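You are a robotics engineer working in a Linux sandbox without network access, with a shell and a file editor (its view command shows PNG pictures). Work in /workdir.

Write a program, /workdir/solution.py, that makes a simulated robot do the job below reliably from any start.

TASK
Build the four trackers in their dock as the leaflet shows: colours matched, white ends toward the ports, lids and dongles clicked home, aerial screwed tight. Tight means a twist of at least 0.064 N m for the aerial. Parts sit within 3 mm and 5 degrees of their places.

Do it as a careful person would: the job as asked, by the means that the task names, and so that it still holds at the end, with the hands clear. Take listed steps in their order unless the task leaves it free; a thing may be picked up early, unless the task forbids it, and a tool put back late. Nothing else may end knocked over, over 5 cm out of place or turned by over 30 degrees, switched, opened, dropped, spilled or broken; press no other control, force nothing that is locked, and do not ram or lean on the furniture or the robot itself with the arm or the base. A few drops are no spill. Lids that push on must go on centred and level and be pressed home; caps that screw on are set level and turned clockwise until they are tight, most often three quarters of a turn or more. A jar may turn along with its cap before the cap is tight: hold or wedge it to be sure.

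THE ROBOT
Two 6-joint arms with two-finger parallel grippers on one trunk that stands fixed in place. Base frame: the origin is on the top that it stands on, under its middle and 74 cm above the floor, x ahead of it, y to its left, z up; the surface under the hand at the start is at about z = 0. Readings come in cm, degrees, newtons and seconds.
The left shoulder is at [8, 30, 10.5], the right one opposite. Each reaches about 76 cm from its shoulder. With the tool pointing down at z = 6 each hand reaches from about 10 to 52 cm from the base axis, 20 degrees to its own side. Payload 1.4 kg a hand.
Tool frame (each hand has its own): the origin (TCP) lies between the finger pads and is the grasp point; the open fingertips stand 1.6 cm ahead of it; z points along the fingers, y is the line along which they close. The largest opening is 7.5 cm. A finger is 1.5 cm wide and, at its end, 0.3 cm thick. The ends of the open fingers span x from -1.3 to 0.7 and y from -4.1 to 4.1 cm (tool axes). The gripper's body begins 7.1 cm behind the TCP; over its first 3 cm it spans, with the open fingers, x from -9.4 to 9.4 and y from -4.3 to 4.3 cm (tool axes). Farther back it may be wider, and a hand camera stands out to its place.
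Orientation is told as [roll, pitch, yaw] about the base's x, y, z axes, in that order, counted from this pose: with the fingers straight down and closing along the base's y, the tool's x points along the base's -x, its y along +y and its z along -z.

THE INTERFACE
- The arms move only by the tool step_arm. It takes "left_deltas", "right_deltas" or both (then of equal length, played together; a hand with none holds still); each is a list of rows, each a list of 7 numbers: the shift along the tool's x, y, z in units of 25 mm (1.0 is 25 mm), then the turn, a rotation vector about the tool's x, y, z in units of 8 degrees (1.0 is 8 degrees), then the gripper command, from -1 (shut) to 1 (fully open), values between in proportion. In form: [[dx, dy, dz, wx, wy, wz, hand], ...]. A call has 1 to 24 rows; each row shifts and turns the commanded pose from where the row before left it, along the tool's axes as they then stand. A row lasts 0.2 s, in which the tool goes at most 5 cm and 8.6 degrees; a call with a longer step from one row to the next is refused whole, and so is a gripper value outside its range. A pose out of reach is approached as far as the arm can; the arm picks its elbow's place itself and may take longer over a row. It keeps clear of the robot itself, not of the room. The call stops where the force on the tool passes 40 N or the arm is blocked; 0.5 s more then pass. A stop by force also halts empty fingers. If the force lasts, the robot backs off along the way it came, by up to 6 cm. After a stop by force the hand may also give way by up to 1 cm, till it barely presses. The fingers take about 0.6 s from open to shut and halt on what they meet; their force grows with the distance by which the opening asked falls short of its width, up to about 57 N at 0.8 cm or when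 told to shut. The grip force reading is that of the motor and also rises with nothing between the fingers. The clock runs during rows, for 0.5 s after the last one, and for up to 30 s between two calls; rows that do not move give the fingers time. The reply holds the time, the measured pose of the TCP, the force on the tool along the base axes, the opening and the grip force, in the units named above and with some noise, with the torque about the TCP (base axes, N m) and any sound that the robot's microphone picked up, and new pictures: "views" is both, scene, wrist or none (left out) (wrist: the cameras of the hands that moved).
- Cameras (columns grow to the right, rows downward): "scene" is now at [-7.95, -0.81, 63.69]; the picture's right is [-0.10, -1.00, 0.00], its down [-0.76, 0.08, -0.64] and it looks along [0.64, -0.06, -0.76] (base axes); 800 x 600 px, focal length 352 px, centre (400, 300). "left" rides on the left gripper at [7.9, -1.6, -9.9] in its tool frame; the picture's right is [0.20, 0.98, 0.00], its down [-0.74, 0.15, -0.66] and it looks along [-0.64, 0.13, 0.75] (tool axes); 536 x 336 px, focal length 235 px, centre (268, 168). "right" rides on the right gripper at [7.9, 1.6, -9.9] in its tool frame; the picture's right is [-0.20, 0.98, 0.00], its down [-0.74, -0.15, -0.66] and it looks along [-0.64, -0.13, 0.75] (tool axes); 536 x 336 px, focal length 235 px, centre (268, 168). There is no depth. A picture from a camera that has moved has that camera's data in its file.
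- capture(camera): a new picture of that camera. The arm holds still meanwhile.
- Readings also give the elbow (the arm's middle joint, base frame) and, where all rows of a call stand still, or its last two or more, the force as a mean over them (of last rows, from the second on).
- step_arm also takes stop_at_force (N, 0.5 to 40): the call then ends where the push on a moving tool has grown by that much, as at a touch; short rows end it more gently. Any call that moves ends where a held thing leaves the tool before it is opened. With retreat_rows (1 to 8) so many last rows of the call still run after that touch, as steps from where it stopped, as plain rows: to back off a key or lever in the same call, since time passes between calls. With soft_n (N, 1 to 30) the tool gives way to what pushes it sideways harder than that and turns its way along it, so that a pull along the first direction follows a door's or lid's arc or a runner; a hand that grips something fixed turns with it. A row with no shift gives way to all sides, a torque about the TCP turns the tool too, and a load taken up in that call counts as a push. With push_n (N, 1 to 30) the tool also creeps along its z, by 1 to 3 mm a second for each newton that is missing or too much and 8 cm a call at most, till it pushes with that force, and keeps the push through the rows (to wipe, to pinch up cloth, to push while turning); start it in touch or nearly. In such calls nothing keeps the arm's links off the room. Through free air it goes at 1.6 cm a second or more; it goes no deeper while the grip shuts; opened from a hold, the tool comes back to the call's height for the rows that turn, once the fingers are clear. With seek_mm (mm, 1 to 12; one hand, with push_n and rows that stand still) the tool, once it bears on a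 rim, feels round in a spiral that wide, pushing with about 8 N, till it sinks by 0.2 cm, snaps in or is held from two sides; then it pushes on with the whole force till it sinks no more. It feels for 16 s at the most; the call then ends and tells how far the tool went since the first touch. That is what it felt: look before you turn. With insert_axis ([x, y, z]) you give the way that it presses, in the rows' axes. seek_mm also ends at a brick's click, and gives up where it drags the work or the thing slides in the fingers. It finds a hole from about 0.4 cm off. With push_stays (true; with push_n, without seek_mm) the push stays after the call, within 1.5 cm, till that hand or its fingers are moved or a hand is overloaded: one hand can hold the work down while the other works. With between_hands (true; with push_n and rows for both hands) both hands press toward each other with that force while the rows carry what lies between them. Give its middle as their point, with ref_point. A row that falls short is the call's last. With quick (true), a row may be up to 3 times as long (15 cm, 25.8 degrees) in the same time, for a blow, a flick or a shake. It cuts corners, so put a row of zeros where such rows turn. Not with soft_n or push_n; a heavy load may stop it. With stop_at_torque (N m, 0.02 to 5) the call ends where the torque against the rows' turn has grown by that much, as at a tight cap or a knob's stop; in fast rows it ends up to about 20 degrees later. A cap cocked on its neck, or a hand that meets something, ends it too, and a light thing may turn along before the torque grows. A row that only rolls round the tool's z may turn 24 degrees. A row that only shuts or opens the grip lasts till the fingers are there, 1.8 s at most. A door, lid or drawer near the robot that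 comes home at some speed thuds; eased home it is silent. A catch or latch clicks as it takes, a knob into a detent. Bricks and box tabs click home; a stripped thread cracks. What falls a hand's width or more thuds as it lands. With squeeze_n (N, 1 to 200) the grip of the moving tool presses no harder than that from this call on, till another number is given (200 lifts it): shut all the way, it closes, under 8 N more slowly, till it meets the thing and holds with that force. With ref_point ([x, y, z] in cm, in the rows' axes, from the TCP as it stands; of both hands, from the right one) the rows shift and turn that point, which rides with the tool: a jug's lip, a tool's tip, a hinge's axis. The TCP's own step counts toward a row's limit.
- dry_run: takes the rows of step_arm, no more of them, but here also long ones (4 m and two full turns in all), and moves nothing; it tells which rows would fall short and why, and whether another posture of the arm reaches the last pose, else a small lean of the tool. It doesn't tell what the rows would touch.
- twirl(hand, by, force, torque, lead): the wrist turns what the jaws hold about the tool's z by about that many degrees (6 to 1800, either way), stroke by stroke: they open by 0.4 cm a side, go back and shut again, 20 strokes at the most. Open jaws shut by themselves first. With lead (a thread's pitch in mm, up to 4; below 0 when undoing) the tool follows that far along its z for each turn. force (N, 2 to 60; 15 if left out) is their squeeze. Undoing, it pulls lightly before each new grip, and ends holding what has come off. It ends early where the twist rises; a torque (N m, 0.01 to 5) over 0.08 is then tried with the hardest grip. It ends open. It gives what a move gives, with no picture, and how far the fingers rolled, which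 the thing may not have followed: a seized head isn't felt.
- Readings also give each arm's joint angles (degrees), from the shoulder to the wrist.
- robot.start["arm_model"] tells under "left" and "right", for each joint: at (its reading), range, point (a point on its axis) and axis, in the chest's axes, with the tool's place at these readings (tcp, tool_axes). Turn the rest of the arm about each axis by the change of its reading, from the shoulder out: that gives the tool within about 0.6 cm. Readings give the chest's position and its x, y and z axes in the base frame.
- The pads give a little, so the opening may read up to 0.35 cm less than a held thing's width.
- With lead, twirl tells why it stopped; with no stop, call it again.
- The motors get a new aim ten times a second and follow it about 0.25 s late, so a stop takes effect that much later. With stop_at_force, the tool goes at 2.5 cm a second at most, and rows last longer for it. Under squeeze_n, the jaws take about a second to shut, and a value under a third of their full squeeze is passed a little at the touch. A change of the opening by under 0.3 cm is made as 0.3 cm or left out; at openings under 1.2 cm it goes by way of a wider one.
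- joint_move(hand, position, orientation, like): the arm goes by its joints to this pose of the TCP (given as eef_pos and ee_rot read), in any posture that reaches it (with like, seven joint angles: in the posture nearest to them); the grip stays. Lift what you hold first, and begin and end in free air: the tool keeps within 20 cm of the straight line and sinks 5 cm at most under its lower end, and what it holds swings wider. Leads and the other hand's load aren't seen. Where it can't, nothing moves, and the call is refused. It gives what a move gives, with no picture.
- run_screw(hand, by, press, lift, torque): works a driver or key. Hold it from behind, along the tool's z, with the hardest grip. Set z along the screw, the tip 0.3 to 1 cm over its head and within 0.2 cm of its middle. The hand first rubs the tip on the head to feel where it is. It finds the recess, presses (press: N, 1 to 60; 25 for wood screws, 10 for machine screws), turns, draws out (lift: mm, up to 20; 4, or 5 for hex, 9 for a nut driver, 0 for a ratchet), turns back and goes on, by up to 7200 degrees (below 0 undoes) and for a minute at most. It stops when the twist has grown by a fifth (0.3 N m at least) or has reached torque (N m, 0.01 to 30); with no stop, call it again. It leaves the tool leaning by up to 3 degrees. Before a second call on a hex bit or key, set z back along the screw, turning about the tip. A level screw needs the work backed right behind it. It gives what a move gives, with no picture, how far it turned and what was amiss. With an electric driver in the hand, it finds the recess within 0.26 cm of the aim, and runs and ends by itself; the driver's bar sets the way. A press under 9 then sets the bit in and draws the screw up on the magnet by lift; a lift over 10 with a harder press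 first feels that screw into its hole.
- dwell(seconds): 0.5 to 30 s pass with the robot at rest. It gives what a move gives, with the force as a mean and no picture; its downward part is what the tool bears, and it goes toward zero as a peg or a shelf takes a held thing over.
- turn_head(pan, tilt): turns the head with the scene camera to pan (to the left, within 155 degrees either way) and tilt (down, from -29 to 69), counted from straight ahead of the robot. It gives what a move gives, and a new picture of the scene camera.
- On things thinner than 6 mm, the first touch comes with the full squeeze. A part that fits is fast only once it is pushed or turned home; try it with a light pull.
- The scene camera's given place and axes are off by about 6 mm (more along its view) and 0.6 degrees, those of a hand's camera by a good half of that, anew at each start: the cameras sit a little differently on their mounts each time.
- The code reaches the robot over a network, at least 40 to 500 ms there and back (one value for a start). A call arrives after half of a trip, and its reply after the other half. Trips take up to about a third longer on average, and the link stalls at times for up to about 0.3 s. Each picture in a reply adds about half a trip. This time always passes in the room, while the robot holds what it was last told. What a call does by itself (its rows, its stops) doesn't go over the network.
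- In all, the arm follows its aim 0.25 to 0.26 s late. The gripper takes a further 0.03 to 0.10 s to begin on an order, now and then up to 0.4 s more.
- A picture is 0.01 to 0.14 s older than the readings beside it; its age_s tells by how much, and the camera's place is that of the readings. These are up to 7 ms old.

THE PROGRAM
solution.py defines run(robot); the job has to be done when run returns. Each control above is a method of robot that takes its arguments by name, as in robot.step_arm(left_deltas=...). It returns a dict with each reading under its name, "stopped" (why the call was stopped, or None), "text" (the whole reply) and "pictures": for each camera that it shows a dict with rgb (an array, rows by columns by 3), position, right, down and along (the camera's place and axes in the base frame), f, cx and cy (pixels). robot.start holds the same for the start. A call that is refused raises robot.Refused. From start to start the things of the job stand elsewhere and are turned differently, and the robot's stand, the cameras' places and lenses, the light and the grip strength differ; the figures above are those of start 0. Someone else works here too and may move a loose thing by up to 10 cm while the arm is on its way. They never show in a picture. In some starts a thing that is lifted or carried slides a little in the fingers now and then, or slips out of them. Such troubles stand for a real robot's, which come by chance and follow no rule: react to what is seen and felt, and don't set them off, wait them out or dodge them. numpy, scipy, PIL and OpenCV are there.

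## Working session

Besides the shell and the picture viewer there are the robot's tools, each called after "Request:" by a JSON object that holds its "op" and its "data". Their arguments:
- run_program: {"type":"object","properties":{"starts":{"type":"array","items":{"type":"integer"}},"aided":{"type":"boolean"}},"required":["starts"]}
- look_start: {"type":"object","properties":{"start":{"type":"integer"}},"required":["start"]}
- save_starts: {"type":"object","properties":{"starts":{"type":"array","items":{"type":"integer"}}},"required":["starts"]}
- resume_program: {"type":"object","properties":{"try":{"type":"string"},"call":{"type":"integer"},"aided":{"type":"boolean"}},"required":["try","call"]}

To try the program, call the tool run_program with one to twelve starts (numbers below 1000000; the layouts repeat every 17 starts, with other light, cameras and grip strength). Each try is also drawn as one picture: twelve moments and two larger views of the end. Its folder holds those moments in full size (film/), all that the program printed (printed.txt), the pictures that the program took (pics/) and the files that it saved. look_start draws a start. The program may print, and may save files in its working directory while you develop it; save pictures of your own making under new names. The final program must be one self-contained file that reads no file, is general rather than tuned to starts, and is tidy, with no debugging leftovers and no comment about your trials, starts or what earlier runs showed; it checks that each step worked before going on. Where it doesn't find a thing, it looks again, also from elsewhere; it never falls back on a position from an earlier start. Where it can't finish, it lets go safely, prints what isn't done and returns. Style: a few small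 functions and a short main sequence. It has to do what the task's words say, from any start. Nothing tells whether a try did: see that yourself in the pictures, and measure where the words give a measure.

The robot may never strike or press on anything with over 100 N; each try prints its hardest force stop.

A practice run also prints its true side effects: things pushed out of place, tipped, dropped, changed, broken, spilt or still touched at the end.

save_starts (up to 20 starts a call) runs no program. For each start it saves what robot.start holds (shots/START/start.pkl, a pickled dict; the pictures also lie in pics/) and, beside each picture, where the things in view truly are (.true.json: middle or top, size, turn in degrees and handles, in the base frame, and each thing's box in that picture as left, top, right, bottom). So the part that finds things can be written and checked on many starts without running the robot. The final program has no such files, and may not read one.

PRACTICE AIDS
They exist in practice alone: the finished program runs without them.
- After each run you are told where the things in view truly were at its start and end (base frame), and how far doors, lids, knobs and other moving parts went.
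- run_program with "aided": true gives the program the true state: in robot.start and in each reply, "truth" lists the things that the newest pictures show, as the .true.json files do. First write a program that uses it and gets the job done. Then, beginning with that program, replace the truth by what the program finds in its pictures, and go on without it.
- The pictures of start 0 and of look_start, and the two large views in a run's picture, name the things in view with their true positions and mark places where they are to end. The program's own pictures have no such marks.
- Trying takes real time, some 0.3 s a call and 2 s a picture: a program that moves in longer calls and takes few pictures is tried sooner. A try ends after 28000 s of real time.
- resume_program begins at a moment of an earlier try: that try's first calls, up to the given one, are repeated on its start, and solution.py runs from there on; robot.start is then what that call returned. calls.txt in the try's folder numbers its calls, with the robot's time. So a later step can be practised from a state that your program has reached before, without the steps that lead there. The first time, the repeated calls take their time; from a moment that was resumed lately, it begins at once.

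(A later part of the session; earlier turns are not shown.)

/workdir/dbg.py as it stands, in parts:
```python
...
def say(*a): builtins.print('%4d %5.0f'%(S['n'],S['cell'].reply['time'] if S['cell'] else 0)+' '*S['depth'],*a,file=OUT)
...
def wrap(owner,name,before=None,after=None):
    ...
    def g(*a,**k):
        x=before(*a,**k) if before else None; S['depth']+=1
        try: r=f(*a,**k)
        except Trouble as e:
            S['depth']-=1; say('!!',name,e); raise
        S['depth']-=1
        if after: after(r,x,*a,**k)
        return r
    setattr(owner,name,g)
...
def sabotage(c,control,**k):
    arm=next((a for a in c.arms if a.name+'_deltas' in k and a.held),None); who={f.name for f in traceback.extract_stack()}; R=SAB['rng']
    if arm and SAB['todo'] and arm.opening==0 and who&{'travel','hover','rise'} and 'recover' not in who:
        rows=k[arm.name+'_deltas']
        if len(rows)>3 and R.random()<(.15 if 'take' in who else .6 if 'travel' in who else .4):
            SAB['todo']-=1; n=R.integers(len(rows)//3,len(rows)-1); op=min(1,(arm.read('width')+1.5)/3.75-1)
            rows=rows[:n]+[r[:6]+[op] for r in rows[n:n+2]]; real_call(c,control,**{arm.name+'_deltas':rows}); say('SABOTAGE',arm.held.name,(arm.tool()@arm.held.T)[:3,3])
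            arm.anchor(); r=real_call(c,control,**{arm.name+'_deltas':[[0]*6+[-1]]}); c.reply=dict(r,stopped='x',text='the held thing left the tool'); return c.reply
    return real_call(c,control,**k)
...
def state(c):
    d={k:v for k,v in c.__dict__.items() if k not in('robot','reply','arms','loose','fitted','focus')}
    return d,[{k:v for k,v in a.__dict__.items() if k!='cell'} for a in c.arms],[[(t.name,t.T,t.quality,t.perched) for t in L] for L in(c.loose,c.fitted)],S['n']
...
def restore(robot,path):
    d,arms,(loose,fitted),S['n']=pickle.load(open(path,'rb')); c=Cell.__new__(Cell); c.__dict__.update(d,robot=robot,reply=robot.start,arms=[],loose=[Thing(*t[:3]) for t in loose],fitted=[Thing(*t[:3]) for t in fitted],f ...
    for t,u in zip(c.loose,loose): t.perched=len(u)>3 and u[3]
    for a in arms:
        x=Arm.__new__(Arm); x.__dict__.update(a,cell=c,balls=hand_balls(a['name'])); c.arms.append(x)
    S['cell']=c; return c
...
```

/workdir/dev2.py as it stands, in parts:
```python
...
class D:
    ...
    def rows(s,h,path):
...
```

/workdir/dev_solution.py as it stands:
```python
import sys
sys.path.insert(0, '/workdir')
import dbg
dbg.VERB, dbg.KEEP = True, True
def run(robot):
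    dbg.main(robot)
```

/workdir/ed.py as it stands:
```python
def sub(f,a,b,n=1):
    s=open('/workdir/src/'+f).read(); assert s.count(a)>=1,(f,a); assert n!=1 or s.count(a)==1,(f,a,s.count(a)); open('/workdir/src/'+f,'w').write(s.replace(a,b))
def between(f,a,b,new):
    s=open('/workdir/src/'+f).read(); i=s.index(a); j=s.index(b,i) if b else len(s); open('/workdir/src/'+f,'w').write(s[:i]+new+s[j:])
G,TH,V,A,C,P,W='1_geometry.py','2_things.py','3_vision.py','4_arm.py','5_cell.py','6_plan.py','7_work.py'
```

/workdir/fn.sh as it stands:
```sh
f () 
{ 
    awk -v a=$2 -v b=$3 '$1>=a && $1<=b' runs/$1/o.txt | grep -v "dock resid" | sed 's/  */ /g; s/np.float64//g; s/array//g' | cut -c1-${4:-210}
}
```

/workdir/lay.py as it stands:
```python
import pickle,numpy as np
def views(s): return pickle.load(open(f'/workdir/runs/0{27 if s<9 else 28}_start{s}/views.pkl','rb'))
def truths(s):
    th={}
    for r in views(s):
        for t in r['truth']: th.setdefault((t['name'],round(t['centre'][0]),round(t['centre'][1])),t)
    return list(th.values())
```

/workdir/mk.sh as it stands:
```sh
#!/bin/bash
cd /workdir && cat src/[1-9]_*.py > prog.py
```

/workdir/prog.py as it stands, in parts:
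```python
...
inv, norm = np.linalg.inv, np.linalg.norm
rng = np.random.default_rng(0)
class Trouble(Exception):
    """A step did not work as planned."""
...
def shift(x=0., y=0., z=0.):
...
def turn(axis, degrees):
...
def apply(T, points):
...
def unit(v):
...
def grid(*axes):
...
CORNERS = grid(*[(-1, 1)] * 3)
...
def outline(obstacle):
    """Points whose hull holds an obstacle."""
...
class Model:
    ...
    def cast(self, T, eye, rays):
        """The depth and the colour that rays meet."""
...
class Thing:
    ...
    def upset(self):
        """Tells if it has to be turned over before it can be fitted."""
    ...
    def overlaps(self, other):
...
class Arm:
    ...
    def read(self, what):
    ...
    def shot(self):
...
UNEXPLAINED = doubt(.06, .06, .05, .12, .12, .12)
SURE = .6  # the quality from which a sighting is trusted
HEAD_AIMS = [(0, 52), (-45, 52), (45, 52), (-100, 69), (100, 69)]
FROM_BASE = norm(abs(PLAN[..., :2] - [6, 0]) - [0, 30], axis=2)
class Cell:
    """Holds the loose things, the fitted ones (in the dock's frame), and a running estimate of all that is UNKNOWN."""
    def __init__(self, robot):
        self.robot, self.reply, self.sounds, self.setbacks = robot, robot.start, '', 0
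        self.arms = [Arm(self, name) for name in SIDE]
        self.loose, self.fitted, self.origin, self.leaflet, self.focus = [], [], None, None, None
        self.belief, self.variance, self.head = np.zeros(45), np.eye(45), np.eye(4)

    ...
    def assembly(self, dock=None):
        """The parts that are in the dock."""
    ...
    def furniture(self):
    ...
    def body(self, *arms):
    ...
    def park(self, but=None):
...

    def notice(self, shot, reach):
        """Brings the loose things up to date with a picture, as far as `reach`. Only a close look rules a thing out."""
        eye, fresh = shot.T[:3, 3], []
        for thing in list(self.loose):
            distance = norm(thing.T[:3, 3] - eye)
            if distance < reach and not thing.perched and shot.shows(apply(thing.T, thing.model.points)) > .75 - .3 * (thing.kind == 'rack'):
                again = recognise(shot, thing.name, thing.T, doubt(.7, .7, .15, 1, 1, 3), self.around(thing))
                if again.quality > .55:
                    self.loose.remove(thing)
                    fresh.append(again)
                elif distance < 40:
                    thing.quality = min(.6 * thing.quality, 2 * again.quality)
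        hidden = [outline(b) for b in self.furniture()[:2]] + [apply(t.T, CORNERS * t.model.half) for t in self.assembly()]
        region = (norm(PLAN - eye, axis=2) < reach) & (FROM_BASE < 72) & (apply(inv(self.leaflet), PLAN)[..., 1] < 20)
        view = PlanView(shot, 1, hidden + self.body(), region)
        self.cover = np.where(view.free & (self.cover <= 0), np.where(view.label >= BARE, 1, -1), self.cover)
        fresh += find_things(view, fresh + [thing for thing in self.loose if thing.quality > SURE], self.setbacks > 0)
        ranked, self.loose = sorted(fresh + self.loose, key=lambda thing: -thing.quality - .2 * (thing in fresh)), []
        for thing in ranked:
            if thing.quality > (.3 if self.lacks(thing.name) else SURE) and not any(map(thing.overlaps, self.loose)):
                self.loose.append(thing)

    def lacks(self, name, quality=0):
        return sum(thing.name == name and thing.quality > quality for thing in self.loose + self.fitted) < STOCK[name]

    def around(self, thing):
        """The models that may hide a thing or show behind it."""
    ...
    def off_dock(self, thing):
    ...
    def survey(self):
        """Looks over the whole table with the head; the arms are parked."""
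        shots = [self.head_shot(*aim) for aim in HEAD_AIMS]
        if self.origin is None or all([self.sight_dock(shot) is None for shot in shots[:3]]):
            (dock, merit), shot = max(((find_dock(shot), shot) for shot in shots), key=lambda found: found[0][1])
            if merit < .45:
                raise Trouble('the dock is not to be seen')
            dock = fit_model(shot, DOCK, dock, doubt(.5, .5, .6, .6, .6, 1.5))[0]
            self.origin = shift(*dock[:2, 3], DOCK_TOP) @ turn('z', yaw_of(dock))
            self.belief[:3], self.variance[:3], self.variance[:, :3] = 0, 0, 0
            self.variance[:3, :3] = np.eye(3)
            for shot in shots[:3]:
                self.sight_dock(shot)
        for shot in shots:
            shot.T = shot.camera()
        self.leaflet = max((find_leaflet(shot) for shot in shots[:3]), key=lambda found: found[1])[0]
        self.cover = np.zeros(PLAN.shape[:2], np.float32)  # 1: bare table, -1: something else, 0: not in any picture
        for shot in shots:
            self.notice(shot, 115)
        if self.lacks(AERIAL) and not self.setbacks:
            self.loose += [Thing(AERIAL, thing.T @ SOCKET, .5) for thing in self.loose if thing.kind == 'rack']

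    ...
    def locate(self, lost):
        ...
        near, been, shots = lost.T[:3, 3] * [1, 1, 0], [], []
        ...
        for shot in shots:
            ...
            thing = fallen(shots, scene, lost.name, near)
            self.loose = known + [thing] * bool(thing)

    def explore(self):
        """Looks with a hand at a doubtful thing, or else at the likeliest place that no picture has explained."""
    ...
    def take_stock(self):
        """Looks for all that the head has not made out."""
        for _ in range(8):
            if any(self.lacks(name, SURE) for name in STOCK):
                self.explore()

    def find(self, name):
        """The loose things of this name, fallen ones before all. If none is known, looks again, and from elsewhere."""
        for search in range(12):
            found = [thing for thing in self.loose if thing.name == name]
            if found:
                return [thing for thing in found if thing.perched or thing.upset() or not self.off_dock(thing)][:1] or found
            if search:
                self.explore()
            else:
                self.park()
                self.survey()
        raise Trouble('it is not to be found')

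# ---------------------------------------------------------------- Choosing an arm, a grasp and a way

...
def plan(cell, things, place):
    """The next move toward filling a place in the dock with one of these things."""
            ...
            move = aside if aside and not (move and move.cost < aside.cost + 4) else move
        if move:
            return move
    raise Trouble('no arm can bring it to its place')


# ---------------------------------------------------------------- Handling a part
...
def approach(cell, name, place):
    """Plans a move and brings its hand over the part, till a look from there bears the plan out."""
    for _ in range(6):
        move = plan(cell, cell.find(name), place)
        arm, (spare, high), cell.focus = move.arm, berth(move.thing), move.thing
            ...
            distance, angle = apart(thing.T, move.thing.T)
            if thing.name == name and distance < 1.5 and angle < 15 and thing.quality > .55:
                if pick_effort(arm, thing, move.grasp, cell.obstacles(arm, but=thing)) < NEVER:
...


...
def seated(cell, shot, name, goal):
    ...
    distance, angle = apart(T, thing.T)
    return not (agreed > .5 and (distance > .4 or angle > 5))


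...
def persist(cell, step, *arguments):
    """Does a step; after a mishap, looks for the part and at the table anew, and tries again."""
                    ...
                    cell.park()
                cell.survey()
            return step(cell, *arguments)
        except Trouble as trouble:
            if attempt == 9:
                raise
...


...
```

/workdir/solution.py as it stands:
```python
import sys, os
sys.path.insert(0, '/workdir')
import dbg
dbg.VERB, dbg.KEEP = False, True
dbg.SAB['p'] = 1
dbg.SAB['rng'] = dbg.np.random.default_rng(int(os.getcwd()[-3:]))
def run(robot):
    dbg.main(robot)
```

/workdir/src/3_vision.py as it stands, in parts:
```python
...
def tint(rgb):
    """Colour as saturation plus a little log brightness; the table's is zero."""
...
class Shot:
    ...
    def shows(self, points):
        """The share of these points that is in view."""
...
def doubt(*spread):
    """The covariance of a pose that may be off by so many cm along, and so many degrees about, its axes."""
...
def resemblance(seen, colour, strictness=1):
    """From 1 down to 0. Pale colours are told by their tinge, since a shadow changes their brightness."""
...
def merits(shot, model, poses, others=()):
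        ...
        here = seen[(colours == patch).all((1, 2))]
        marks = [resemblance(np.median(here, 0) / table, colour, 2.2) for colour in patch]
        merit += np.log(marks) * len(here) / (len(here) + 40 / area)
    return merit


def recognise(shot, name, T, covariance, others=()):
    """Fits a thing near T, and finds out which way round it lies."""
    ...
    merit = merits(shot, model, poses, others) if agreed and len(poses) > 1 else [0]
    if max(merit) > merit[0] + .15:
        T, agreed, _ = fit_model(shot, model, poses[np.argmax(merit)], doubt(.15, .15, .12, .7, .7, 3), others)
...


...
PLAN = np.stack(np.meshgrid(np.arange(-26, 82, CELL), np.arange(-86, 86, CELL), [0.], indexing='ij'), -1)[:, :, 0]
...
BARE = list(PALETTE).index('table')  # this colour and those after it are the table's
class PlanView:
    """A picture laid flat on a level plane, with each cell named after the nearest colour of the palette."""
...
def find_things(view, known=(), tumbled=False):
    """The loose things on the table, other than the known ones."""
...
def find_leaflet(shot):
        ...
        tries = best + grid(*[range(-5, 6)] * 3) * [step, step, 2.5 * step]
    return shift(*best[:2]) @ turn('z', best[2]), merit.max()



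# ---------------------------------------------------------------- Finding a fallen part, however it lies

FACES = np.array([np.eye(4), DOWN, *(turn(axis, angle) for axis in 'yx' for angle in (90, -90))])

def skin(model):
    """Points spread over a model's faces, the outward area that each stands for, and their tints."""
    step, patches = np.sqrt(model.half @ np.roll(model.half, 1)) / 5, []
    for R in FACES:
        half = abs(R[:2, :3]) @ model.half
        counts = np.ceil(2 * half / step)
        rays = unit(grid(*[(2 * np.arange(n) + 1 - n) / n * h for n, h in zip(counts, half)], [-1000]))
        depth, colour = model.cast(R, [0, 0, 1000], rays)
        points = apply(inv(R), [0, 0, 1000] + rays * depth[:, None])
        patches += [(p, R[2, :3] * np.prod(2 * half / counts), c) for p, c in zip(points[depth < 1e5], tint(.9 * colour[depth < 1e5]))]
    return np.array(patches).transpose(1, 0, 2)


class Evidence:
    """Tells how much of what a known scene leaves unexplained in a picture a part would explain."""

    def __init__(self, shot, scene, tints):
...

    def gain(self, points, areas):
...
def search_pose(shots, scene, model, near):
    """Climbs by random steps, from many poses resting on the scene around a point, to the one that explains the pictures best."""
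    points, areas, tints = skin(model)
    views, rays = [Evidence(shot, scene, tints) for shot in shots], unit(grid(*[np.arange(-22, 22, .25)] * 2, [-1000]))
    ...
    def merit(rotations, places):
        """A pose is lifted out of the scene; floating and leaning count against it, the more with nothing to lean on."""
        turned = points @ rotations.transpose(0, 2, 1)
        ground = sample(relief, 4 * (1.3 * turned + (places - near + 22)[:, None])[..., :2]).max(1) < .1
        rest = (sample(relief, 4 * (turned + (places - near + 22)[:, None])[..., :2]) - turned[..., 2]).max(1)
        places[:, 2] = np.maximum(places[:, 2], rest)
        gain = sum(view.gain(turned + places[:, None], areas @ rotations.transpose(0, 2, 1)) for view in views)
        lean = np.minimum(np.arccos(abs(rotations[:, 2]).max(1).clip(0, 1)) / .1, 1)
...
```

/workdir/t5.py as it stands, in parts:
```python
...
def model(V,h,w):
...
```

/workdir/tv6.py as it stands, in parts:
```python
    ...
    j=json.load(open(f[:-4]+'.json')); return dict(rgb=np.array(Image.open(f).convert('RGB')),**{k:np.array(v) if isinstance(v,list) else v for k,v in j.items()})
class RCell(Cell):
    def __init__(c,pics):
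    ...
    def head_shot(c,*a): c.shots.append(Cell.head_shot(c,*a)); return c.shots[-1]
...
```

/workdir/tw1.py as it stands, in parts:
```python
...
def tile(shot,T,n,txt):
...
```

View /workdir/v/a.png

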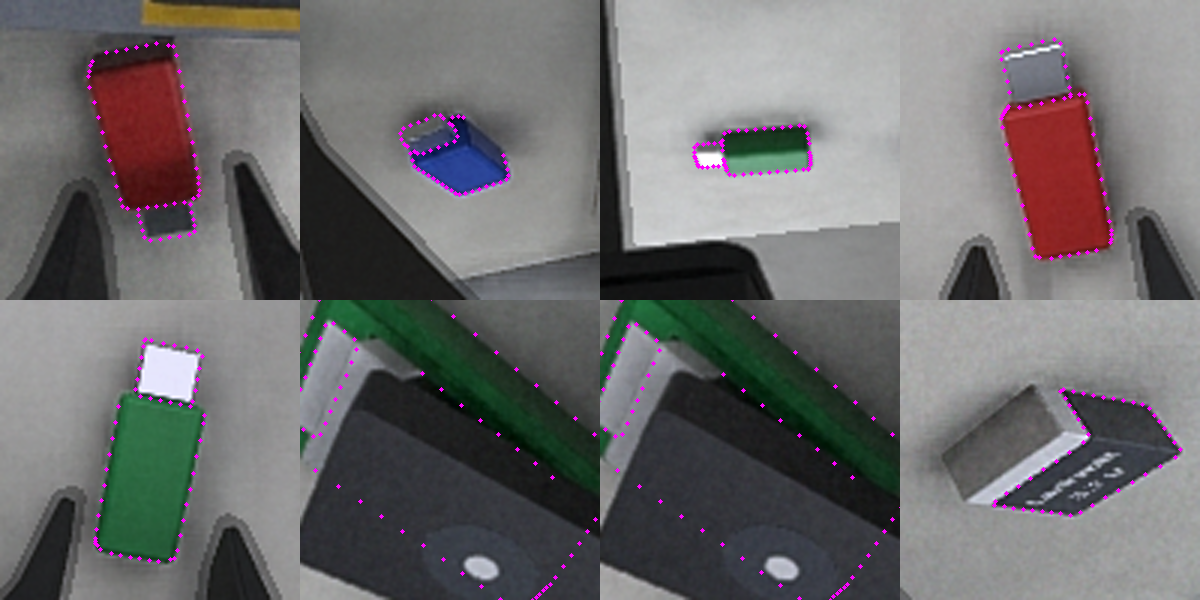

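```bash
cd /workdir; export OMP_NUM_THREADS=1; cat > e6.py <<'E'
from ed import *
sub(V,'''        marks = [resemblance(np.median(here, 0) / table, colour, 2.2) for colour in patch]
        merit += np.log(marks) * len(here) / (len(here) + 40 / area)''','''        typical = np.median(here, 0) / table
        marks = np.log([resemblance(typical, colour, 2.2) for colour in patch])
        marks -= 8 * np.minimum(norm(tint(typical) - tint(patch), axis=1), .6) ** 2
        merit += marks * len(here) / (len(here) + 40 / area)''')
sub(V,"if max(merit) > merit[0] + .15:","if max(merit) > merit[0] + .3:")
# skin: outer points for the picture, true ones for resting
between(V,'def skin(model):','class Evidence','''def skin(model):
    """Points spread over a model's faces, the same with its hollows filled in, their outward areas and their tints."""
    step, patches = np.sqrt(model.half @ np.roll(model.half, 1)) / 5, []
    filled = Model(model.half, *(prism for prism in model.prisms if prism.kind == 'solid'))
    for R in FACES:
        half = abs(R[:2, :3]) @ model.half
        counts = np.ceil(2 * half / step)
        rays = unit(grid(*[(2 * np.arange(n) + 1 - n) / n * h for n, h in zip(counts, half)], [-1000]))
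        (depth, colour), (outer, _) = (body.cast(R, [0, 0, 1000], rays) for body in (model, filled))
        points = [apply(inv(R), [0, 0, 1000] + rays * d[:, None]) for d in (depth, outer)]
        areas = np.tile(R[2, :3] * np.prod(2 * half / counts), (len(rays), 1))
        patches.append(np.array([*points, areas, tint(.9 * colour)])[:, depth < 1e5])
    return np.hstack(patches)


''')
sub(V,"points, areas, tints = skin(model)","points, outer, areas, tints = skin(model)")
sub(V,'''        turned = points @ rotations.transpose(0, 2, 1)
''','''        turned, hull, facing = (vectors @ rotations.transpose(0, 2, 1) for vectors in (points, outer, areas))
''')
sub(V,"view.gain(turned + places[:, None], areas @ rotations.transpose(0, 2, 1))","view.gain(hull + places[:, None], facing)")
sub(V,'''    return shift(*best[:2]) @ turn('z', best[2]), merit.max()



''','''    return shift(*best[:2]) @ turn('z', best[2]), merit.max()


''')
E
python3 e6.py; ./mk.sh; python3 t9.py 045_start221; python3 t9.py 045_start222
```

```text
045 221 257 lid 5.7s m1.14 t [-3, 0, 4] tilt 12/0 dyaw -1 BAD
045 221 297 lid 4.3s m0.44 NONE [95, -715, 38] tilt 0/0 dyaw -4 BAD
045 221 302 lid 4.3s m0.28 NONE [141, -845, 38] tilt 0/0 dyaw -12 BAD
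045 221 307 lid 4.5s m0.83 NONE [207, -967, 12] tilt 0/53 dyaw -3 BAD
045 221 312 lid 4.4s m0.61 NONE [260, -1025, 13] tilt 0/90 dyaw 0 BAD
5 bad of 26
045 222 17 shel 5.2s m0.65 P [0, 1, -1] tilt 0/10 dyaw 0 BAD
045 222 56 shel 5.3s m0.65 NONE [0, -4, 12] tilt 25/0 dyaw 9 BAD
045 222 165 lid 6.0s m1.04 NONE [0, 3, 10] tilt 0/15 dyaw 2 BAD
045 222 172 lid 6.0s m1.15 NONE [-2, -1, 20] tilt 20/0 dyaw -6 BAD
045 222 311 lid 5.7s m1.16 NONE [-1, 7, 22] tilt 47/0 dyaw -2 BAD
045 222 324 lid 4.3s m0.40 NONE [203, -782, 0] tilt 42/90 dyaw 0 BAD
6 bad of 21
```

```bash
cd /workdir; export OMP_NUM_THREADS=1; cat > e7.py <<'E'
from ed import *
sub(C,"self.loose, self.fitted, self.origin, self.leaflet, self.focus = [], [], None, None, None",
"self.loose, self.fitted, self.distrusted, self.origin, self.leaflet, self.focus = [], [], [], None, None, None")
between(C,"    def notice(self, shot, reach):","    def lacks(",'''    def distrust(self, thing, at_most=1.):
        """Lowers the trust in a sighting, and in later ones of that place from afar."""
        thing.quality = min(.6 * thing.quality, at_most)
        self.distrusted.append(thing)

    def notice(self, shot, reach):
        """Brings the loose things up to date with a picture, as far as `reach`. Only a close look rules a thing out."""
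        eye, fresh = shot.T[:3, 3], []
        for thing in list(self.loose):
            distance, shown = norm(thing.T[:3, 3] - eye), shot.shows(apply(thing.T, thing.model.points))
            if distance < reach and not thing.perched and shown > (.45 if thing.kind == 'rack' else .75):
                again = recognise(shot, thing.name, thing.T, doubt(.7, .7, .15, 1, 1, 3), self.around(thing))
                if again.quality > SURE:
                    self.loose.remove(thing)
                    fresh.append(again)
                elif distance < CLOSE:
                    self.distrust(thing, 2 * again.quality)
        hidden = [outline(b) for b in self.furniture()[:2]] + [apply(t.T, CORNERS * t.model.half) for t in self.assembly()]
        region = (norm(PLAN - eye, axis=2) < reach) & (FROM_BASE < 72) & (apply(inv(self.leaflet), PLAN)[..., 1] < 20)
        view = PlanView(shot, 1, hidden + self.body(), region)
        self.cover = np.where(view.free & (self.cover <= 0), np.where(view.label >= BARE, 1, -1), self.cover)
        fresh += find_things(view, fresh + [thing for thing in self.loose if thing.quality > SURE], self.setbacks > 0)
        for thing in fresh:
            if norm(thing.T[:3, 3] - eye) < CLOSE and thing.quality > SURE:
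                self.distrusted = [other for other in self.distrusted if not thing.overlaps(other)]
            thing.quality *= .6 ** sum(map(thing.overlaps, self.distrusted))
        ranked, self.loose = sorted(fresh + self.loose, key=lambda thing: -thing.quality - .2 * (thing in fresh)), []
        for thing in ranked:
            if thing.quality > (.3 if self.lacks(thing.name, SURE) else SURE) and not any(map(thing.overlaps, self.loose)):
                self.loose.append(thing)

''')
sub(C,"SURE = .6  # the quality from which a sighting is trusted","SURE, CLOSE = .55, 40  # the quality from which a sighting is trusted, and the distance of a close look")
sub(C,"shots = [self.head_shot(*aim) for aim in HEAD_AIMS]","shots = [self.head_shot(pan + rng.uniform(-8, 8) * (self.setbacks > 1), tilt) for pan, tilt in HEAD_AIMS]")
sub(C,'''            self.loose = known + [thing] * bool(thing)
''','''            self.loose = known + [thing] * bool(thing)
            self.distrusted += [lost] * (not thing)
''')
between(C,"    def find(self, name):",None,'''    def find(self, name):
        """The loose things of this name, fallen ones before all. If none is known, looks again, and from elsewhere."""
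        for search in range(14):
            found = [thing for thing in self.loose if thing.name == name and (thing.quality > SURE or search > 9)]
            if found:
                return [thing for thing in found if thing.perched or thing.upset() or not self.off_dock(thing)][:1] or found
            if search == 1:
                self.park()
                self.survey()
            elif search or any(thing.name == name for thing in self.loose):
                self.explore()
        raise Trouble('it is not to be found')

''')
sub(P,'''        if move:
            return move
    raise Trouble('no arm can bring it to its place')
''','''        if move:
            return move
        cell.distrust(thing)
    raise Trouble('no arm can bring it to its place')
''')
sub(W,"thing.quality > .55:","thing.quality > SURE:")
sub(W,"    for _ in range(6):\n        move = plan(","    for _ in range(8):\n        move = plan(")
sub(W,'''    return not (agreed > .5 and (distance > .4 or angle > 5))''','''    return distance < .4 and angle < 5 if agreed > .5 else 'snap' in cell.sounds''')
sub(W,'''        except Trouble as trouble:
            if attempt == 9:''','''        except Exception as trouble:
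            if attempt == 9:''')
sub(W,'''    cell.survey()
    for arm in cell.arms:
        persist''','''    persist(cell, Cell.survey)
    for arm in cell.arms:
        persist''')
sub(W,'''    except Trouble as trouble:
        print(f'Stopped''','''    except Exception as trouble:
        print(f'Stopped''')
sub(W,'''        except Trouble as trouble:
            print(f'The arms stay''','''        except Exception as trouble:
            print(f'The arms stay''')
s=open('dbg.py').read()
s=s.replace("""            S['depth']-=1; say('!!',name,e); raise
""","""            S['depth']-=1; say('!!',name,e); raise
        except Exception as e:
            S['depth']-=1; say('!! BUG',name,traceback.format_exc()[-700:] if not getattr(e,'told',0) else ''); e.told=1; raise
""")
s=s.replace("if k not in('robot','reply','arms','loose','fitted','focus')","if k not in('robot','reply','arms','loose','fitted','focus','distrusted')").replace("focus=None)","focus=None,distrusted=[])")
s=s.replace("rows=rows[:n]+[r[:6]+[op] for r in rows[n:n+2]];","rows=(rows[:n]+[r[:6]+[op] for r in rows[n:n+2]])[-22:]+[[0]*6+[op]]*2;")
open('dbg.py','w').write(s)
E
python3 e7.py; ./mk.sh; cp dev_solution.py solution.py; python3 tv6.py 2>&1 | tail -20
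```

```text
Traceback (most recent call last):
  File "/workdir/tv6.py", line 40, in <module>
    c.survey(); a=report(c,truths(s)); t1=time.time(); c.survey(); b=report(c,truths(s))
    ~~~~~~~~^^
  File "/workdir/prog.py", line 1181, in survey
    self.notice(shot, 115)
    ~~~~~~~~~~~^^^^^^^^^^^
  File "/workdir/prog.py", line 1141, in notice
    thing.quality *= .6 ** sum(map(thing.overlaps, self.distrusted))
                                                   ^^^^^^^^^^^^^^^
AttributeError: 'RCell' object has no attribute 'distrusted'. Did you mean: 'distrust'?
```

```bash
cd /workdir; export OMP_NUM_THREADS=1; cat tv6.py | head -45; sed -i 's/^class RCell(Cell):/class RCell(Cell):\n    distrusted=[]/' tv6.py; (python3 tv6.py 0 1 2 3 4 5 6 7 8 > v/a.txt 2>&1 &  python3 tv6.py 9 10 11 12 13 14 15 16 > v/b.txt 2>&1; wait); cat v/a.txt v/b.txt | cut -c1-250
```

```text
"""replays head surveys offline with the real Cell code: tv6.py [layouts | run folder first-picture]"""
import sys,json,time,glob
from PIL import Image
from tp1 import *
from tv2 import tname,draw
from lay import views,truths
from vis import save
import prog
def pic(f):
    j=json.load(open(f[:-4]+'.json')); return dict(rgb=np.array(Image.open(f).convert('RGB')),**{k:np.array(v) if isinstance(v,list) else v for k,v in j.items()})
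class RCell(Cell):
    def __init__(c,pics):
        c.pics,c.k=pics,0; c.arms=[FArm(c,n) for n in SIDE]; c.setbacks=0; c.shots=[]
        c.loose,c.fitted,c.origin,c.leaflet=[],[],None,None; c.belief,c.variance,c.head=np.zeros(45),np.eye(45),np.eye(4)
    def call(c,control,**k): c.k+=1; return {'pictures':{'scene':c.pics[(c.k-1)%len(c.pics)]}}
    def head_shot(c,*a): c.shots.append(Cell.head_shot(c,*a)); return c.shots[-1]
def report(c,th):
    msg,used=[],set()
    for t in th:
        n=tname(t)
        if not n: continue
        k=min([k for k in c.loose if k.name==n],key=lambda k:norm(k.T[:2,3]-t['centre'][:2]),default=None)
        if k is None or norm(k.T[:2,3]-t['centre'][:2])>3.5: msg.append('MISS %s %s'%(n,t['centre'][:2])); continue
        used.add(id(k)); z=k.T[:3,2]
        e=(yaw_of(k.T)-t['yaw']+180)%360-180 if n[0]!='dongle' else (np.degrees(np.arctan2(z[1],z[0]))+90-t['yaw']+180)%360-180
        if n[0]=='lid': e=(e+90)%180-90
        if abs(e)>12 and n[0]!='aerial' or (n[0]!='dongle' and z[2]<.9): msg.append('yaw %s %.0f q%.2f'%(n,e,k.quality))
    for n in STOCK:
        m=sum(k.name==n for k in c.loose)-STOCK[n]
        if m: msg.append('%+d %s %s'%(m,n,[(*k.T[:2,3].round().tolist(),round(float(k.quality),2)) for k in c.loose if k.name==n and id(k) not in used]))
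    return 'minq %.2f'%min(k.quality for k in c.loose),msg
if __name__=='__main__':
    if len(sys.argv)>1 and not sys.argv[1].isdigit():
        F=[f for f in sorted(glob.glob(f'runs/{sys.argv[1]}/pics/*scene.png'))[1:]][:int(sys.argv[2])*5]; c=RCell([pic(f) for f in F])
        for i in range(len(F)//5):
            c.survey(); print(*['%s%s:%.2f'%((t.name[1] or '')[:1],t.kind[:3],t.quality) for t in c.loose])
    else:
      for s in list(map(int,sys.argv[1:])) or range(17):
        V=views(s); c=RCell([V[i]['pictures']['scene'] for i in (5,4,6,3,7)]); t0=time.time()
        c.survey(); a=report(c,truths(s)); t1=time.time(); c.survey(); b=report(c,truths(s))
        print(s,'%.0f %.0f s'%(t1-t0,time.time()-t1),*a,*(b if b[1]!=a[1] else []),flush=True)
0 8 5 s minq 0.55 ["MISS ('lid', None) [14.7, -35.9]", "+1 ('aerial', None) [(-8.0, 79.0, 0.55)]", "-1 ('lid', None) []"]
1 8 6 s minq 0.62 []
2 9 7 s minq 0.62 ["yaw ('battery', None) -26 q0.62", "yaw ('battery', None) 87 q0.63"] minq 0.63 ["yaw ('battery', None) -26 q0.63", "yaw ('battery', None) 87 q0.63"]
3 8 5 s minq 0.54 ["MISS ('dongle', 'red') [56.5, -44.9]", "-1 ('dongle', 'red') []"]
4 8 6 s minq 0.66 []
5 8 6 s minq 0.60 ["MISS ('lid', None) [8.9, -48.0]", "-1 ('lid', None) []", "-1 ('dongle', 'blue') []"]
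6 8 6 s minq 0.53 []
7 8 7 s minq 0.50 []
8 8 6 s minq 0.66 ["MISS ('dongle', 'yellow') [13.8, -43.9]", "-1 ('dongle', 'yellow') []"]
9 8 7 s minq 0.64 []
10 8 6 s minq 0.50 ["-1 ('dongle', 'blue') []"]
11 9 7 s minq 0.82 ["MISS ('battery', None) [17.6, 69.0]", "MISS ('battery', None) [14.4, 41.9]", "-2 ('battery', None) []"]
12 8 6 s minq 0.50 ["MISS ('lid', None) [14.7, -42.8]", "MISS ('lid', None) [61.4, -56.3]", "-2 ('lid', None) []"]
13 8 6 s minq 0.70 []
14 8 7 s minq 0.68 ["MISS ('dongle', 'green') [14.3, -40.0]", "-1 ('dongle', 'green') []"]
15 7 6 s minq 0.50 ["MISS ('dongle', 'red') [50.9, -66.5]", "MISS ('dongle', 'green') [52.5, -52.9]", "-1 ('dongle', 'red') []", "-1 ('dongle', 'green') []"]
16 8 6 s minq 0.64 ["MISS ('lid', None) [61.4, -49.9]", "MISS ('dongle', 'green') [12.9, -52.5]", "-1 ('lid', None) []", "-1 ('dongle', 'green') []"]
```

Request:
{"op": "run_program", "data": {"starts": [224,234,223,225], "aided": true}}

```text
start 224: the program ran to its end; ended at 1434 s after 534 calls; force stops 0; side effects: none; picture: runs/046_start224/film.png
truly, at the start (base frame, cm): charging dock middle [23.0, -9.8, 1.8], turned 50.0 degrees; red tracker shell middle [19.8, 22.8, 1.0], turned -179.0 degrees; battery middle [-1.2, 8.6, 0.8], turned -134.0 degrees; battery middle [14.2, 4.3, 0.8], turned 57.0 degrees; green tracker shell middle [8.2, 14.8, 1.0], turned 12.0 degrees; battery middle [20.1, 7.8, 0.8], turned 153.0 degrees; blue tracker shell middle [-6.5, -16.7, 1.0], turned 81.0 degrees; battery middle [25.6, 12.3, 0.8], turned 162.0 degrees; tracker lid middle [57.1, -24.8, 0.7], turned 118.0 degrees; tracker lid middle [27.7, -30.3, 0.7], turned -43.0 degrees; yellow dongle middle [66.6, -32.4, 0.7], turned 144.0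 degrees; tracker lid middle [47.9, -16.1, 0.7], turned -117.0 degrees; green dongle middle [38.7, -35.7, 0.6], turned 115.0 degrees; tracker lid middle [39.0, -12.9, 0.7], turned -65.0 degrees; blue dongle middle [47.1, -33.9, 0.6], turned -74.0 degrees; aerial middle [66.7, -36.6, 4.9], turned 70.0 degrees
truly, at the end (base frame, cm): charging dock middle [23.0, -9.8, 1.8], turned 50.0 degrees; yellow tracker shell middle [22.5, -13.9, 3.0], turned 50.0 degrees; green tracker shell middle [26.9, -8.5, 3.0], turned 50.0 degrees; blue tracker shell middle [31.4, -3.1, 3.0], turned 51.0 degrees; tracker lid middle [31.4, -3.1, 4.3], turned 50.0 degrees; red dongle middle [12.9, -15.0, 3.8], turned 50.0 degrees; tracker lid middle [22.5, -13.9, 4.3], turned 50.0 degrees; yellow dongle middle [17.4, -9.7, 3.8], turned 50.0 degrees; tracker lid middle [26.9, -8.5, 4.3], turned -130.0 degrees; green dongle middle [21.9, -4.3, 3.8], turned -130.0 degrees; blue dongle middle [26.4, 1.1, 3.8], turned -129.0 degrees; aerial middle [19.7, -6.9, 6.9], turned 123.0 degrees; leaflet middle [52.4, 6.5, 13.3], turned -45.0 degrees
112 Trying again: it has slipped from the fingers.
373 Trying again: it is not under the hand.
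411 Trying again: it is not to be seen in the fingers.
calls 534 fitted 17 real 820s

start 234: the program ran to its end; ended at 2628 s after 1058 calls; force stops 1, the hardest at 40 N; side effects: none; picture: runs/046_start234/film.png
truly, at the start (base frame, cm): charging dock middle [17.9, -14.5, 1.8], turned -180.0 degrees; red tracker shell middle [25.7, -3.4, 1.0], turned -92.0 degrees; battery middle [46.8, 16.3, 0.8], turned 40.0 degrees; yellow tracker shell middle [47.4, 27.9, 1.0], turned 61.0 degrees; battery middle [25.6, 11.3, 0.8], turned 93.0 degrees; green tracker shell middle [14.2, 14.2, 1.0], turned 98.0 degrees; battery middle [29.0, 4.1, 0.8], turned 167.0 degrees; blue tracker shell middle [52.1, 8.6, 1.0], turned 91.0 degrees; battery middle [43.6, -15.2, 0.8], turned -89.0 degrees; tracker lid middle [47.5, -62.3, 0.7], turned 58.0 degrees; red dongle middle [44.2, -29.0, 0.6], turned -83.0 degrees; tracker lid middle [31.5, -31.3, 0.7], turned -177.0 degrees; yellow dongle middle [24.6, -58.0, 0.6], turned -120.0 degrees; tracker lid middle [45.0, -21.7, 0.7], turned -81.0 degrees; green dongle middle [47.9, -48.4, 0.6], turned 117.0 degrees; tracker lid middle [32.0, -47.0, 0.7], turned -65.0 degrees
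truly, at the end (base frame, cm): charging dock middle [17.9, -14.5, 1.8], turned -180.0 degrees; red tracker shell middle [28.4, -12.3, 3.0], turned -180.0 degrees; yellow tracker shell middle [21.3, -12.3, 3.0], turned -180.0 degrees; tracker lid middle [28.4, -12.3, 4.3], turned -180.0 degrees; tracker lid middle [21.3, -12.3, 4.3], turned 0.0 degrees; green dongle middle [47.9, -48.4, 0.6], turned 117.0 degrees; blue dongle middle [30.7, -0.6, 0.6], turned 61.0 degrees; leaflet middle [62.0, -22.4, 13.3], turned -89.0 degrees; dongle holder middle [32.5, -56.7, 0.9], turned -91.0 degrees
357 Trying again: the right arm stopped: out of reach.
447 Trying again: the right arm stopped: out of reach.
486 Trying again: it has slipped from the fingers.
557 Trying again: the right arm stopped: out of reach.
595 Trying again: the right arm stopped: out of reach.
696 Trying again: it does not go in.
814 Trying again: it does not go in.
817 Trying again: it has slipped from the fingers.
933 Trying again: it does not go in.
1050 Stopped, because it does not go in. Not done: blue dongle, green dongle, yellow dongle, red dongle
calls 1058 fitted 13 real 1671s

start 223: the program ran to its end; ended at 1241 s after 467 calls; force stops 0; side effects: none; picture: runs/046_start223/film.png
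truly, at the start (base frame, cm): charging dock middle [37.2, 30.4, 1.8], turned -93.0 degrees; red tracker shell middle [19.9, 33.7, 1.0], turned 80.0 degrees; battery middle [26.4, 44.8, 0.8], turned -172.0 degrees; yellow tracker shell middle [21.8, 68.1, 1.0], turned 107.0 degrees; battery middle [31.5, 53.3, 0.8], turned 86.0 degrees; green tracker shell middle [38.2, 52.1, 1.0], turned 4.0 degrees; battery middle [22.8, 57.6, 0.8], turned 124.0 degrees; blue tracker shell middle [19.4, 44.7, 1.0], turned 156.0 degrees; battery middle [56.0, 43.9, 0.8], turned -121.0 degrees; tracker lid middle [48.8, -21.8, 0.7], turned 78.0 degrees; red dongle middle [36.1, -6.8, 0.6], turned -50.0 degrees; tracker lid middle [31.8, 0.6, 0.7], turned -76.0 degrees; yellow dongle middle [6.2, 7.0, 0.6], turned 37.0 degrees; tracker lid middle [31.8, 9.3, 0.7], turned -152.0 degrees; green dongle middle [13.3, -3.3, 0.6], turned 101.0 degrees; tracker lid middle [40.0, 2.8, 0.7], turned 91.0 degrees
truly, at the end (base frame, cm): charging dock middle [37.2, 30.5, 1.8], turned -93.0 degrees; red tracker shell middle [35.4, 41.1, 3.0], turned -93.0 degrees; yellow tracker shell middle [35.2, 34.1, 3.0], turned -92.0 degrees; green tracker shell middle [34.8, 27.1, 3.0], turned -92.0 degrees; blue tracker shell middle [34.6, 20.1, 3.0], turned -93.0 degrees; tracker lid middle [35.4, 41.1, 4.3], turned -93.0 degrees; red dongle middle [42.1, 40.7, 3.8], turned -92.0 degrees; tracker lid middle [34.6, 20.1, 4.3], turned -92.0 degrees; yellow dongle middle [41.8, 33.8, 3.8], turned -93.0 degrees; tracker lid middle [34.8, 27.1, 4.3], turned 88.0 degrees; green dongle middle [41.5, 26.7, 3.8], turned 88.0 degrees; tracker lid middle [35.2, 34.1, 4.3], turned 87.0 degrees; blue dongle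 middle [41.1, 19.8, 3.8], turned -92.0 degrees; aerial middle [41.6, 30.3, 6.9], turned 39.0 degrees
92 Trying again: it has slipped from the fingers.
calls 467 fitted 17 real 691s

start 225: the program ran to its end; ended at 1564 s after 585 calls; force stops 0; side effects: none; picture: runs/046_start225/film.png
truly, at the start (base frame, cm): charging dock middle [31.4, -15.8, 1.8], turned -86.0 degrees; red tracker shell middle [45.7, -11.1, 1.0], turned 82.0 degrees; battery middle [48.7, 25.9, 0.8], turned 35.0 degrees; yellow tracker shell middle [14.9, -3.0, 1.0], turned 108.0 degrees; battery middle [12.0, 17.0, 0.8], turned -39.0 degrees; green tracker shell middle [12.8, -13.1, 1.0], turned 34.0 degrees; battery middle [44.7, -2.4, 0.8], turned -36.0 degrees; blue tracker shell middle [46.1, 6.9, 1.0], turned -33.0 degrees; battery middle [30.0, 13.8, 0.8], turned -119.0 degrees; tracker lid middle [15.9, -22.8, 0.7], turned 65.0 degrees; red dongle middle [22.9, -52.0, 0.6], turned 24.0 degrees; tracker lid middle [27.2, -41.1, 0.7], turned 38.0 degrees; yellow dongle middle [28.6, -53.7, 0.6], turned 95.0 degrees; tracker lid middle [44.7, -32.7, 0.7], turned 80.0 degrees; green dongle middle [16.4, -30.4, 0.6], turned -165.0 degrees; tracker lid middle [45.2, -43.6, 0.7], turned -177.0 degrees
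truly, at the end (base frame, cm): charging dock middle [31.4, -15.8, 1.8], turned -86.0 degrees; red tracker shell middle [28.5, -5.5, 3.0], turned -86.0 degrees; yellow tracker shell middle [29.0, -12.4, 3.0], turned -86.0 degrees; green tracker shell middle [29.6, -19.5, 3.0], turned -86.0 degrees; tracker lid middle [28.5, -5.5, 4.3], turned 94.0 degrees; red dongle middle [35.1, -5.0, 3.8], turned 95.0 degrees; tracker lid middle [29.0, -12.4, 4.3], turned 94.0 degrees; tracker lid middle [30.1, -26.4, 4.3], turned -86.0 degrees; tracker lid middle [29.6, -19.5, 4.3], turned -86.0 degrees; blue dongle middle [36.6, -25.9, 3.8], turned 95.0 degrees; aerial middle [35.8, -15.4, 6.9], turned 11.0 degrees; leaflet middle [63.0, -19.1, 13.3], turned -89.0 degrees
39 Trying again: it is not to be seen in the fingers.
363 Trying again: the right arm stopped: out of reach.
365 Trying again: the right arm stopped: out of reach.
367 Trying again: the right arm stopped: out of reach.
369 Trying again: the right arm stopped: out of reach.
390 Trying again: it is not under the hand.
527 Trying again: it is not under the hand.
calls 585 fitted 17 real 919s
```

```bash
cd /workdir; . ./fn.sh; f 046_start225 340 392 230 | head -70; echo; f 046_start225 30 41 200
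```

```text
 340 973 feel_in True mm [1.0, 1.6, 7.8] deg [0.1, -1.1, -0.1]
 345 981 click False 4 mm [0.9, 1.1, 2.8] deg [0.7, -0.9, -0.4]
 347 983 sight 0.46 mm [-0.0, -5.8, 3.6] deg [1.1, 0.0, 0.0] true-est in dock [-0.1, -11.7, 12.4] tilt 82/3 im108 
 348 986 sight 0.67 mm [-0.0, -0.1, 0.0] deg [-0.1, 0.0, 0.0] true-est in dock [-0.3, -12.3, 11.2] tilt 80/0 im109 
 349 988 sight 0.75 mm [-0.0, -0.4, -0.0] deg [-1.2, 0.0, 0.0] true-est in dock [-0.9, -12.3, 10.6] tilt 80/1 im110 
 351 999 feel_in False mm [-1.1, 3.2, 5.0] deg [0.3, -0.6, -0.0]
 352 1000 gauge 0.50 mm [-0.0, -2.9, 3.1] deg [-13.6, 0.0, 0.0] true-est in dock [-0.5, -14.7, 8.0] tilt 81/13 im111 held [-0.62 -0.04 1.92] tilt 25
 354 1003 sight 0.56 mm [0.0, 0.0, -0.0] deg [-0.0, 0.0, 0.0] true-est in dock [-0.5, -14.8, 8.2] tilt 82/13 im112 
 355 1005 sight 0.42 LOW mm [-0.0, 0.0, 0.0] deg [0.0, 0.0, 0.0] true-est in dock [-0.6, -14.0, 10.0] tilt 89/6 im113 
 356 1007 sight 0.42 LOW mm [-0.0, 0.0, 0.0] deg [0.0, 0.0, 0.0] true-est in dock [-1.2, -14.5, 10.7] tilt 89/5 im114 
 358 1018 > step_arm None ['right hand out of reach, approached as far as the arm can: row 19 (row 19: joint 4 at its end (1 is at the shoulder); short by 0.4 cm and 1.0 degrees)'] {'right': [-3.0, -0.2, -0.3]}
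 359 1018 feel_in False mm [3.5, -9.4, -4.5] deg [-3.0, 0.1, 0.4]
 360 1019 gauge 0.00 LOW mm [-0.0, 0.0, 0.0] deg [0.0, 0.0, 0.0] true-est in dock [-0.4, -13.9, 10.7] tilt 92/3 im115 held [-0.62 -0.04 1.92] tilt 25
 362 1021 > step_arm None ['right hand out of reach, approached as far as the arm can: row 2 (row 2: joint 4 at its end (1 is at the shoulder); short by 0.5 cm and 0.0 degrees)'] {'right': [2.5, 0.2, -0.2]}
 363 1022 !! install the right arm stopped: out of reach
 363 1022 PRINT Trying again: the right arm stopped: out of reach.
 363 1022 recover
 364 1023 > step_arm None ['right hand out of reach, approached as far as the arm can: row 2 (row 2: joint 4 at its end (1 is at the shoulder); short by 0.6 cm and 0.0 degrees)'] {'right': [-2.2, 0.1, -0.4]}
 365 1024 !! recover the right arm stopped: out of reach
 365 1024 PRINT Trying again: the right arm stopped: out of reach.
 365 1024 recover
 366 1025 > step_arm None ['right hand out of reach, approached as far as the arm can: row 2 (row 2: joint 4 at its end (1 is at the shoulder); short by 0.7 cm and 0.0 degrees)'] {'right': [-0.3, -0.1, -1.1]}
 367 1026 !! recover the right arm stopped: out of reach
 367 1026 PRINT Trying again: the right arm stopped: out of reach.
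 367 1026 recover
 368 1027 > step_arm None ['right hand out of reach, approached as far as the arm can: row 2 (row 2: joint 4 at its end (1 is at the shoulder); short by 0.7 cm and 0.0 degrees)'] {'right': [0.2, 0.6, -0.4]}
 369 1028 !! recover the right arm stopped: out of reach
 369 1028 PRINT Trying again: the right arm stopped: out of reach.
 369 1028 recover
 370 1029 set down [29.5 6. 2.2]
 381 1062 FALLEN 6.9s ('dongle', 'blue') merit 0.80 table [30.8 5.09 0.59] up [0. 1. 0.] from [ 1. -1.] true-est [1.0, 0.1, 0.1] yaw -121/-122 tilt 90 im116 im117 im118
 387 1088 survey 7 dock mm [-0.7, -0.2, 0.0] deg [0.0, 0.0, 0.5] bdon:0.77 lid:0.96 rdon:0.88 rac:0.77 rac:0.71 gdon:0.63 ydon:0.62
 387 1088 === install ('dongle', 'blue') 10.5 real 622s
 387 1088 plan 0.5s right ('dongle', 'blue') [30.7 5.1 0.6] q0.77 yaw 270 tilt -66 8 cost 8.2 [10.5 4.4] 
 389 1098 notice im119 gone [] new []
 390 1101 straddle q0.00 mm [0.0, 0.0, -0.0] deg [-0.0, 0.0, 0.0] im120
 390 1101 !! straddle it is not under the hand
 390 1101 !! take it is not under the hand
 390 1101 !! install it is not under the hand
 390 1101 PRINT Trying again: it is not under the hand.
 390 1101 recover

 31 124 notice im2 gone [] new []
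 32 126 straddle q0.90 mm [-0.1, -0.9, 2.4] deg [0.0, -0.3, -0.0] im3
 36 130 straddle moved mm [-0.1, -0.9, 2.4] deg [0.0, -0.3, -0.0] true-est [0.2, 2.5, -2.8] yaw -22/-112 tilt 0 landed mm [0.2, 0.9, 0.4] deg [0.1, -0.1, 0.1]
 38 134 took w 1.20 of 1.52 30.1
 39 139 sight 0.00 LOW mm [0.0, 0.0, 0.0] deg [-0.0, 0.0, 0.0] im4 
 39 139 !! sight it is not to be seen in the fingers
 39 139 !! install it is not to be seen in the fingers
 39 139 PRINT Trying again: it is not to be seen in the fingers.
 39 139 recover
 40 141 set down [29.5 6. 4.25]
```

```bash
cd /workdir; . ./fn.sh; f 046_start234 340 358 330 | head -30;  f 046_start234 425 448 330 | head -30
```

```text
 341 967 sight 0.40 LOW mm [-0.0, -0.0, 0.0] deg [-0.0, 0.0, -0.0] true-est in dock [-0.6, -3.6, 0.2] tilt 13/0 im112 
 342 970 sight 0.33 LOW mm [-0.0, -0.0, 0.0] deg [-0.0, 0.0, -0.0] true-est in dock [-0.4, -4.4, 0.9] tilt 13/1 im113 
 343 972 sight 0.10 LOW mm [-0.0, -0.0, 0.0] deg [-0.0, 0.0, -0.0] true-est in dock [-0.1, -4.0, 0.3] tilt 13/0 im114 
 345 983 feel_in False mm [2.9, 2.9, 8.1] deg [0.4, 0.1, 0.8]
 346 984 gauge 0.40 LOW mm [-0.0, -0.0, 0.0] deg [-0.0, 0.0, -0.0] true-est in dock [-0.4, -4.1, 1.0] tilt 13/0 im115 held [-0.39 -0.01 2.74] tilt 17
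 348 987 sight 0.36 LOW mm [-0.0, -0.0, 0.0] deg [-0.0, 0.0, -0.0] true-est in dock [0.0, -4.2, 0.2] tilt 13/0 im116 
 349 990 sight 0.33 LOW mm [-0.0, -0.0, 0.0] deg [-0.0, 0.0, -0.0] true-est in dock [-0.6, -4.2, 0.7] tilt 13/0 im117 
 350 992 sight 0.00 LOW mm [-0.0, -0.0, 0.0] deg [-0.0, 0.0, -0.0] true-est in dock [-0.2, -4.1, 0.5] tilt 13/0 im118 
 352 1003 feel_in False mm [1.0, 0.5, 8.1] deg [0.2, 0.2, 0.2]
 353 1004 gauge 0.86 mm [0.0, 9.7, -0.5] deg [-15.6, 0.0, 0.1] true-est in dock [-0.1, 6.2, 1.5] tilt 13/16 im119 held [-1.33 -0.01 2.5 ] tilt 2
 355 1007 sight 0.43 LOW mm [0.0, 0.0, 0.0] deg [-0.0, -0.0, -0.0] true-est in dock [-0.4, 5.7, 1.6] tilt 13/16 im120 
 356 1009 > step_arm None ["right hand out of reach, approached as far as the arm can: row 5 (row 5: the arm would meet the robot's body; short by 0.3 cm and 0.0 degrees)"] {'right': [-1.9, 4.5, 2.8]}
 357 1010 !! install the right arm stopped: out of reach
 357 1010 PRINT Trying again: the right arm stopped: out of reach.
 357 1010 recover
 358 1011 set down [27. 0. 2.2]
 426 1199 sight 1.00 mm [0.0, 0.1, 0.0] deg [0.2, -0.0, -0.0] true-est in dock [-0.1, 0.0, 1.2] tilt 8/8 im141 
 427 1202 sight 1.00 mm [0.0, -0.1, -0.0] deg [-0.1, -0.0, 0.0] true-est in dock [0.2, 0.9, 0.6] tilt 1/1 im142 
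 428 1204 sight 0.83 mm [0.0, 0.0, 0.0] deg [-0.0, -0.0, 0.0] true-est in dock [-0.3, 0.7, 0.9] tilt 1/1 im143 
 429 1208 > step_arm None ["right hand out of reach, approached as far as the arm can: row 12 (row 12: the arm would meet the robot's body; short by 0.4 cm and 1.0 degrees)"] {'right': [-0.4, 4.3, 4.1]}
 431 1210 > step_arm None ["right hand out of reach, approached as far as the arm can: row 1 (row 1: the arm would meet the robot's body; short by 1.4 cm and 3.0 degrees)"] {'right': [0.4, 1.8, 1.3]}
 432 1210 feel_in False mm [0.7, 8.9, 11.7] deg [16.5, -9.6, 1.4]
 433 1211 gauge 0.30 LOW mm [0.0, 0.0, 0.0] deg [-0.0, -0.0, -0.0] true-est in dock [0.0, 0.1, 0.5] tilt 19/19 im144 held [-0.55 0.01 2.55] tilt 24
 435 1214 sight 0.93 mm [0.0, 0.1, 0.0] deg [0.0, -0.0, 0.0] true-est in dock [0.1, 0.6, 0.4] tilt 18/19 im145 
 436 1217 sight 0.90 mm [0.0, -0.1, -0.0] deg [-0.1, -0.0, 0.0] true-est in dock [-0.1, 0.1, 0.4] tilt 0/0 im146 
 437 1219 sight 0.90 mm [0.0, 0.0, -0.0] deg [0.1, -0.0, 0.0] true-est in dock [-0.1, 0.1, 0.7] tilt 0/1 im147 
 438 1222 > step_arm None ["right hand out of reach, approached as far as the arm can: row 6 (row 6: the arm would meet the robot's body; short by 0.3 cm and 0.0 degrees)"] {'right': [-0.7, 3.8, 17.4]}
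 440 1223 > step_arm None ["right hand out of reach, approached as far as the arm can: row 1 (row 1: the arm would meet the robot's body; short by 0.4 cm and 0.0 degrees)"] {'right': [-0.6, 3.5, 17.5]}
 441 1224 feel_in False mm [0.7, -1.2, 29.6] deg [14.4, -9.8, 1.4]
 442 1225 gauge 0.00 LOW mm [0.0, 0.0, 0.0] deg [-0.0, 0.0, 0.0] true-est in dock [-0.1, 0.0, 1.0] tilt 17/17 im148 held [-0.55 0.01 2.55] tilt 24
 444 1228 sight 1.00 mm [0.0, 0.1, 0.0] deg [0.1, -0.0, 0.0] true-est in dock [-0.1, 0.8, 1.1] tilt 17/17 im149 
 445 1230 sight 0.82 mm [0.0, 0.1, -0.0] deg [0.4, -0.0, -0.0] true-est in dock [-0.2, 0.3, 0.4] tilt 0/1 im150 
 446 1233 > step_arm None ["right hand out of reach, approached as far as the arm can: row 6 (row 6: the arm would meet the robot's body; short by 0.3 cm and 0.0 degrees)"] {'right': [1.4, 5.8, 15.1]}
 447 1234 !! install the right arm stopped: out of reach
 447 1234 PRINT Trying again: the right arm stopped: out of reach.
 447 1234 recover
 448 1235 set down [27. 0. 2.2]
```

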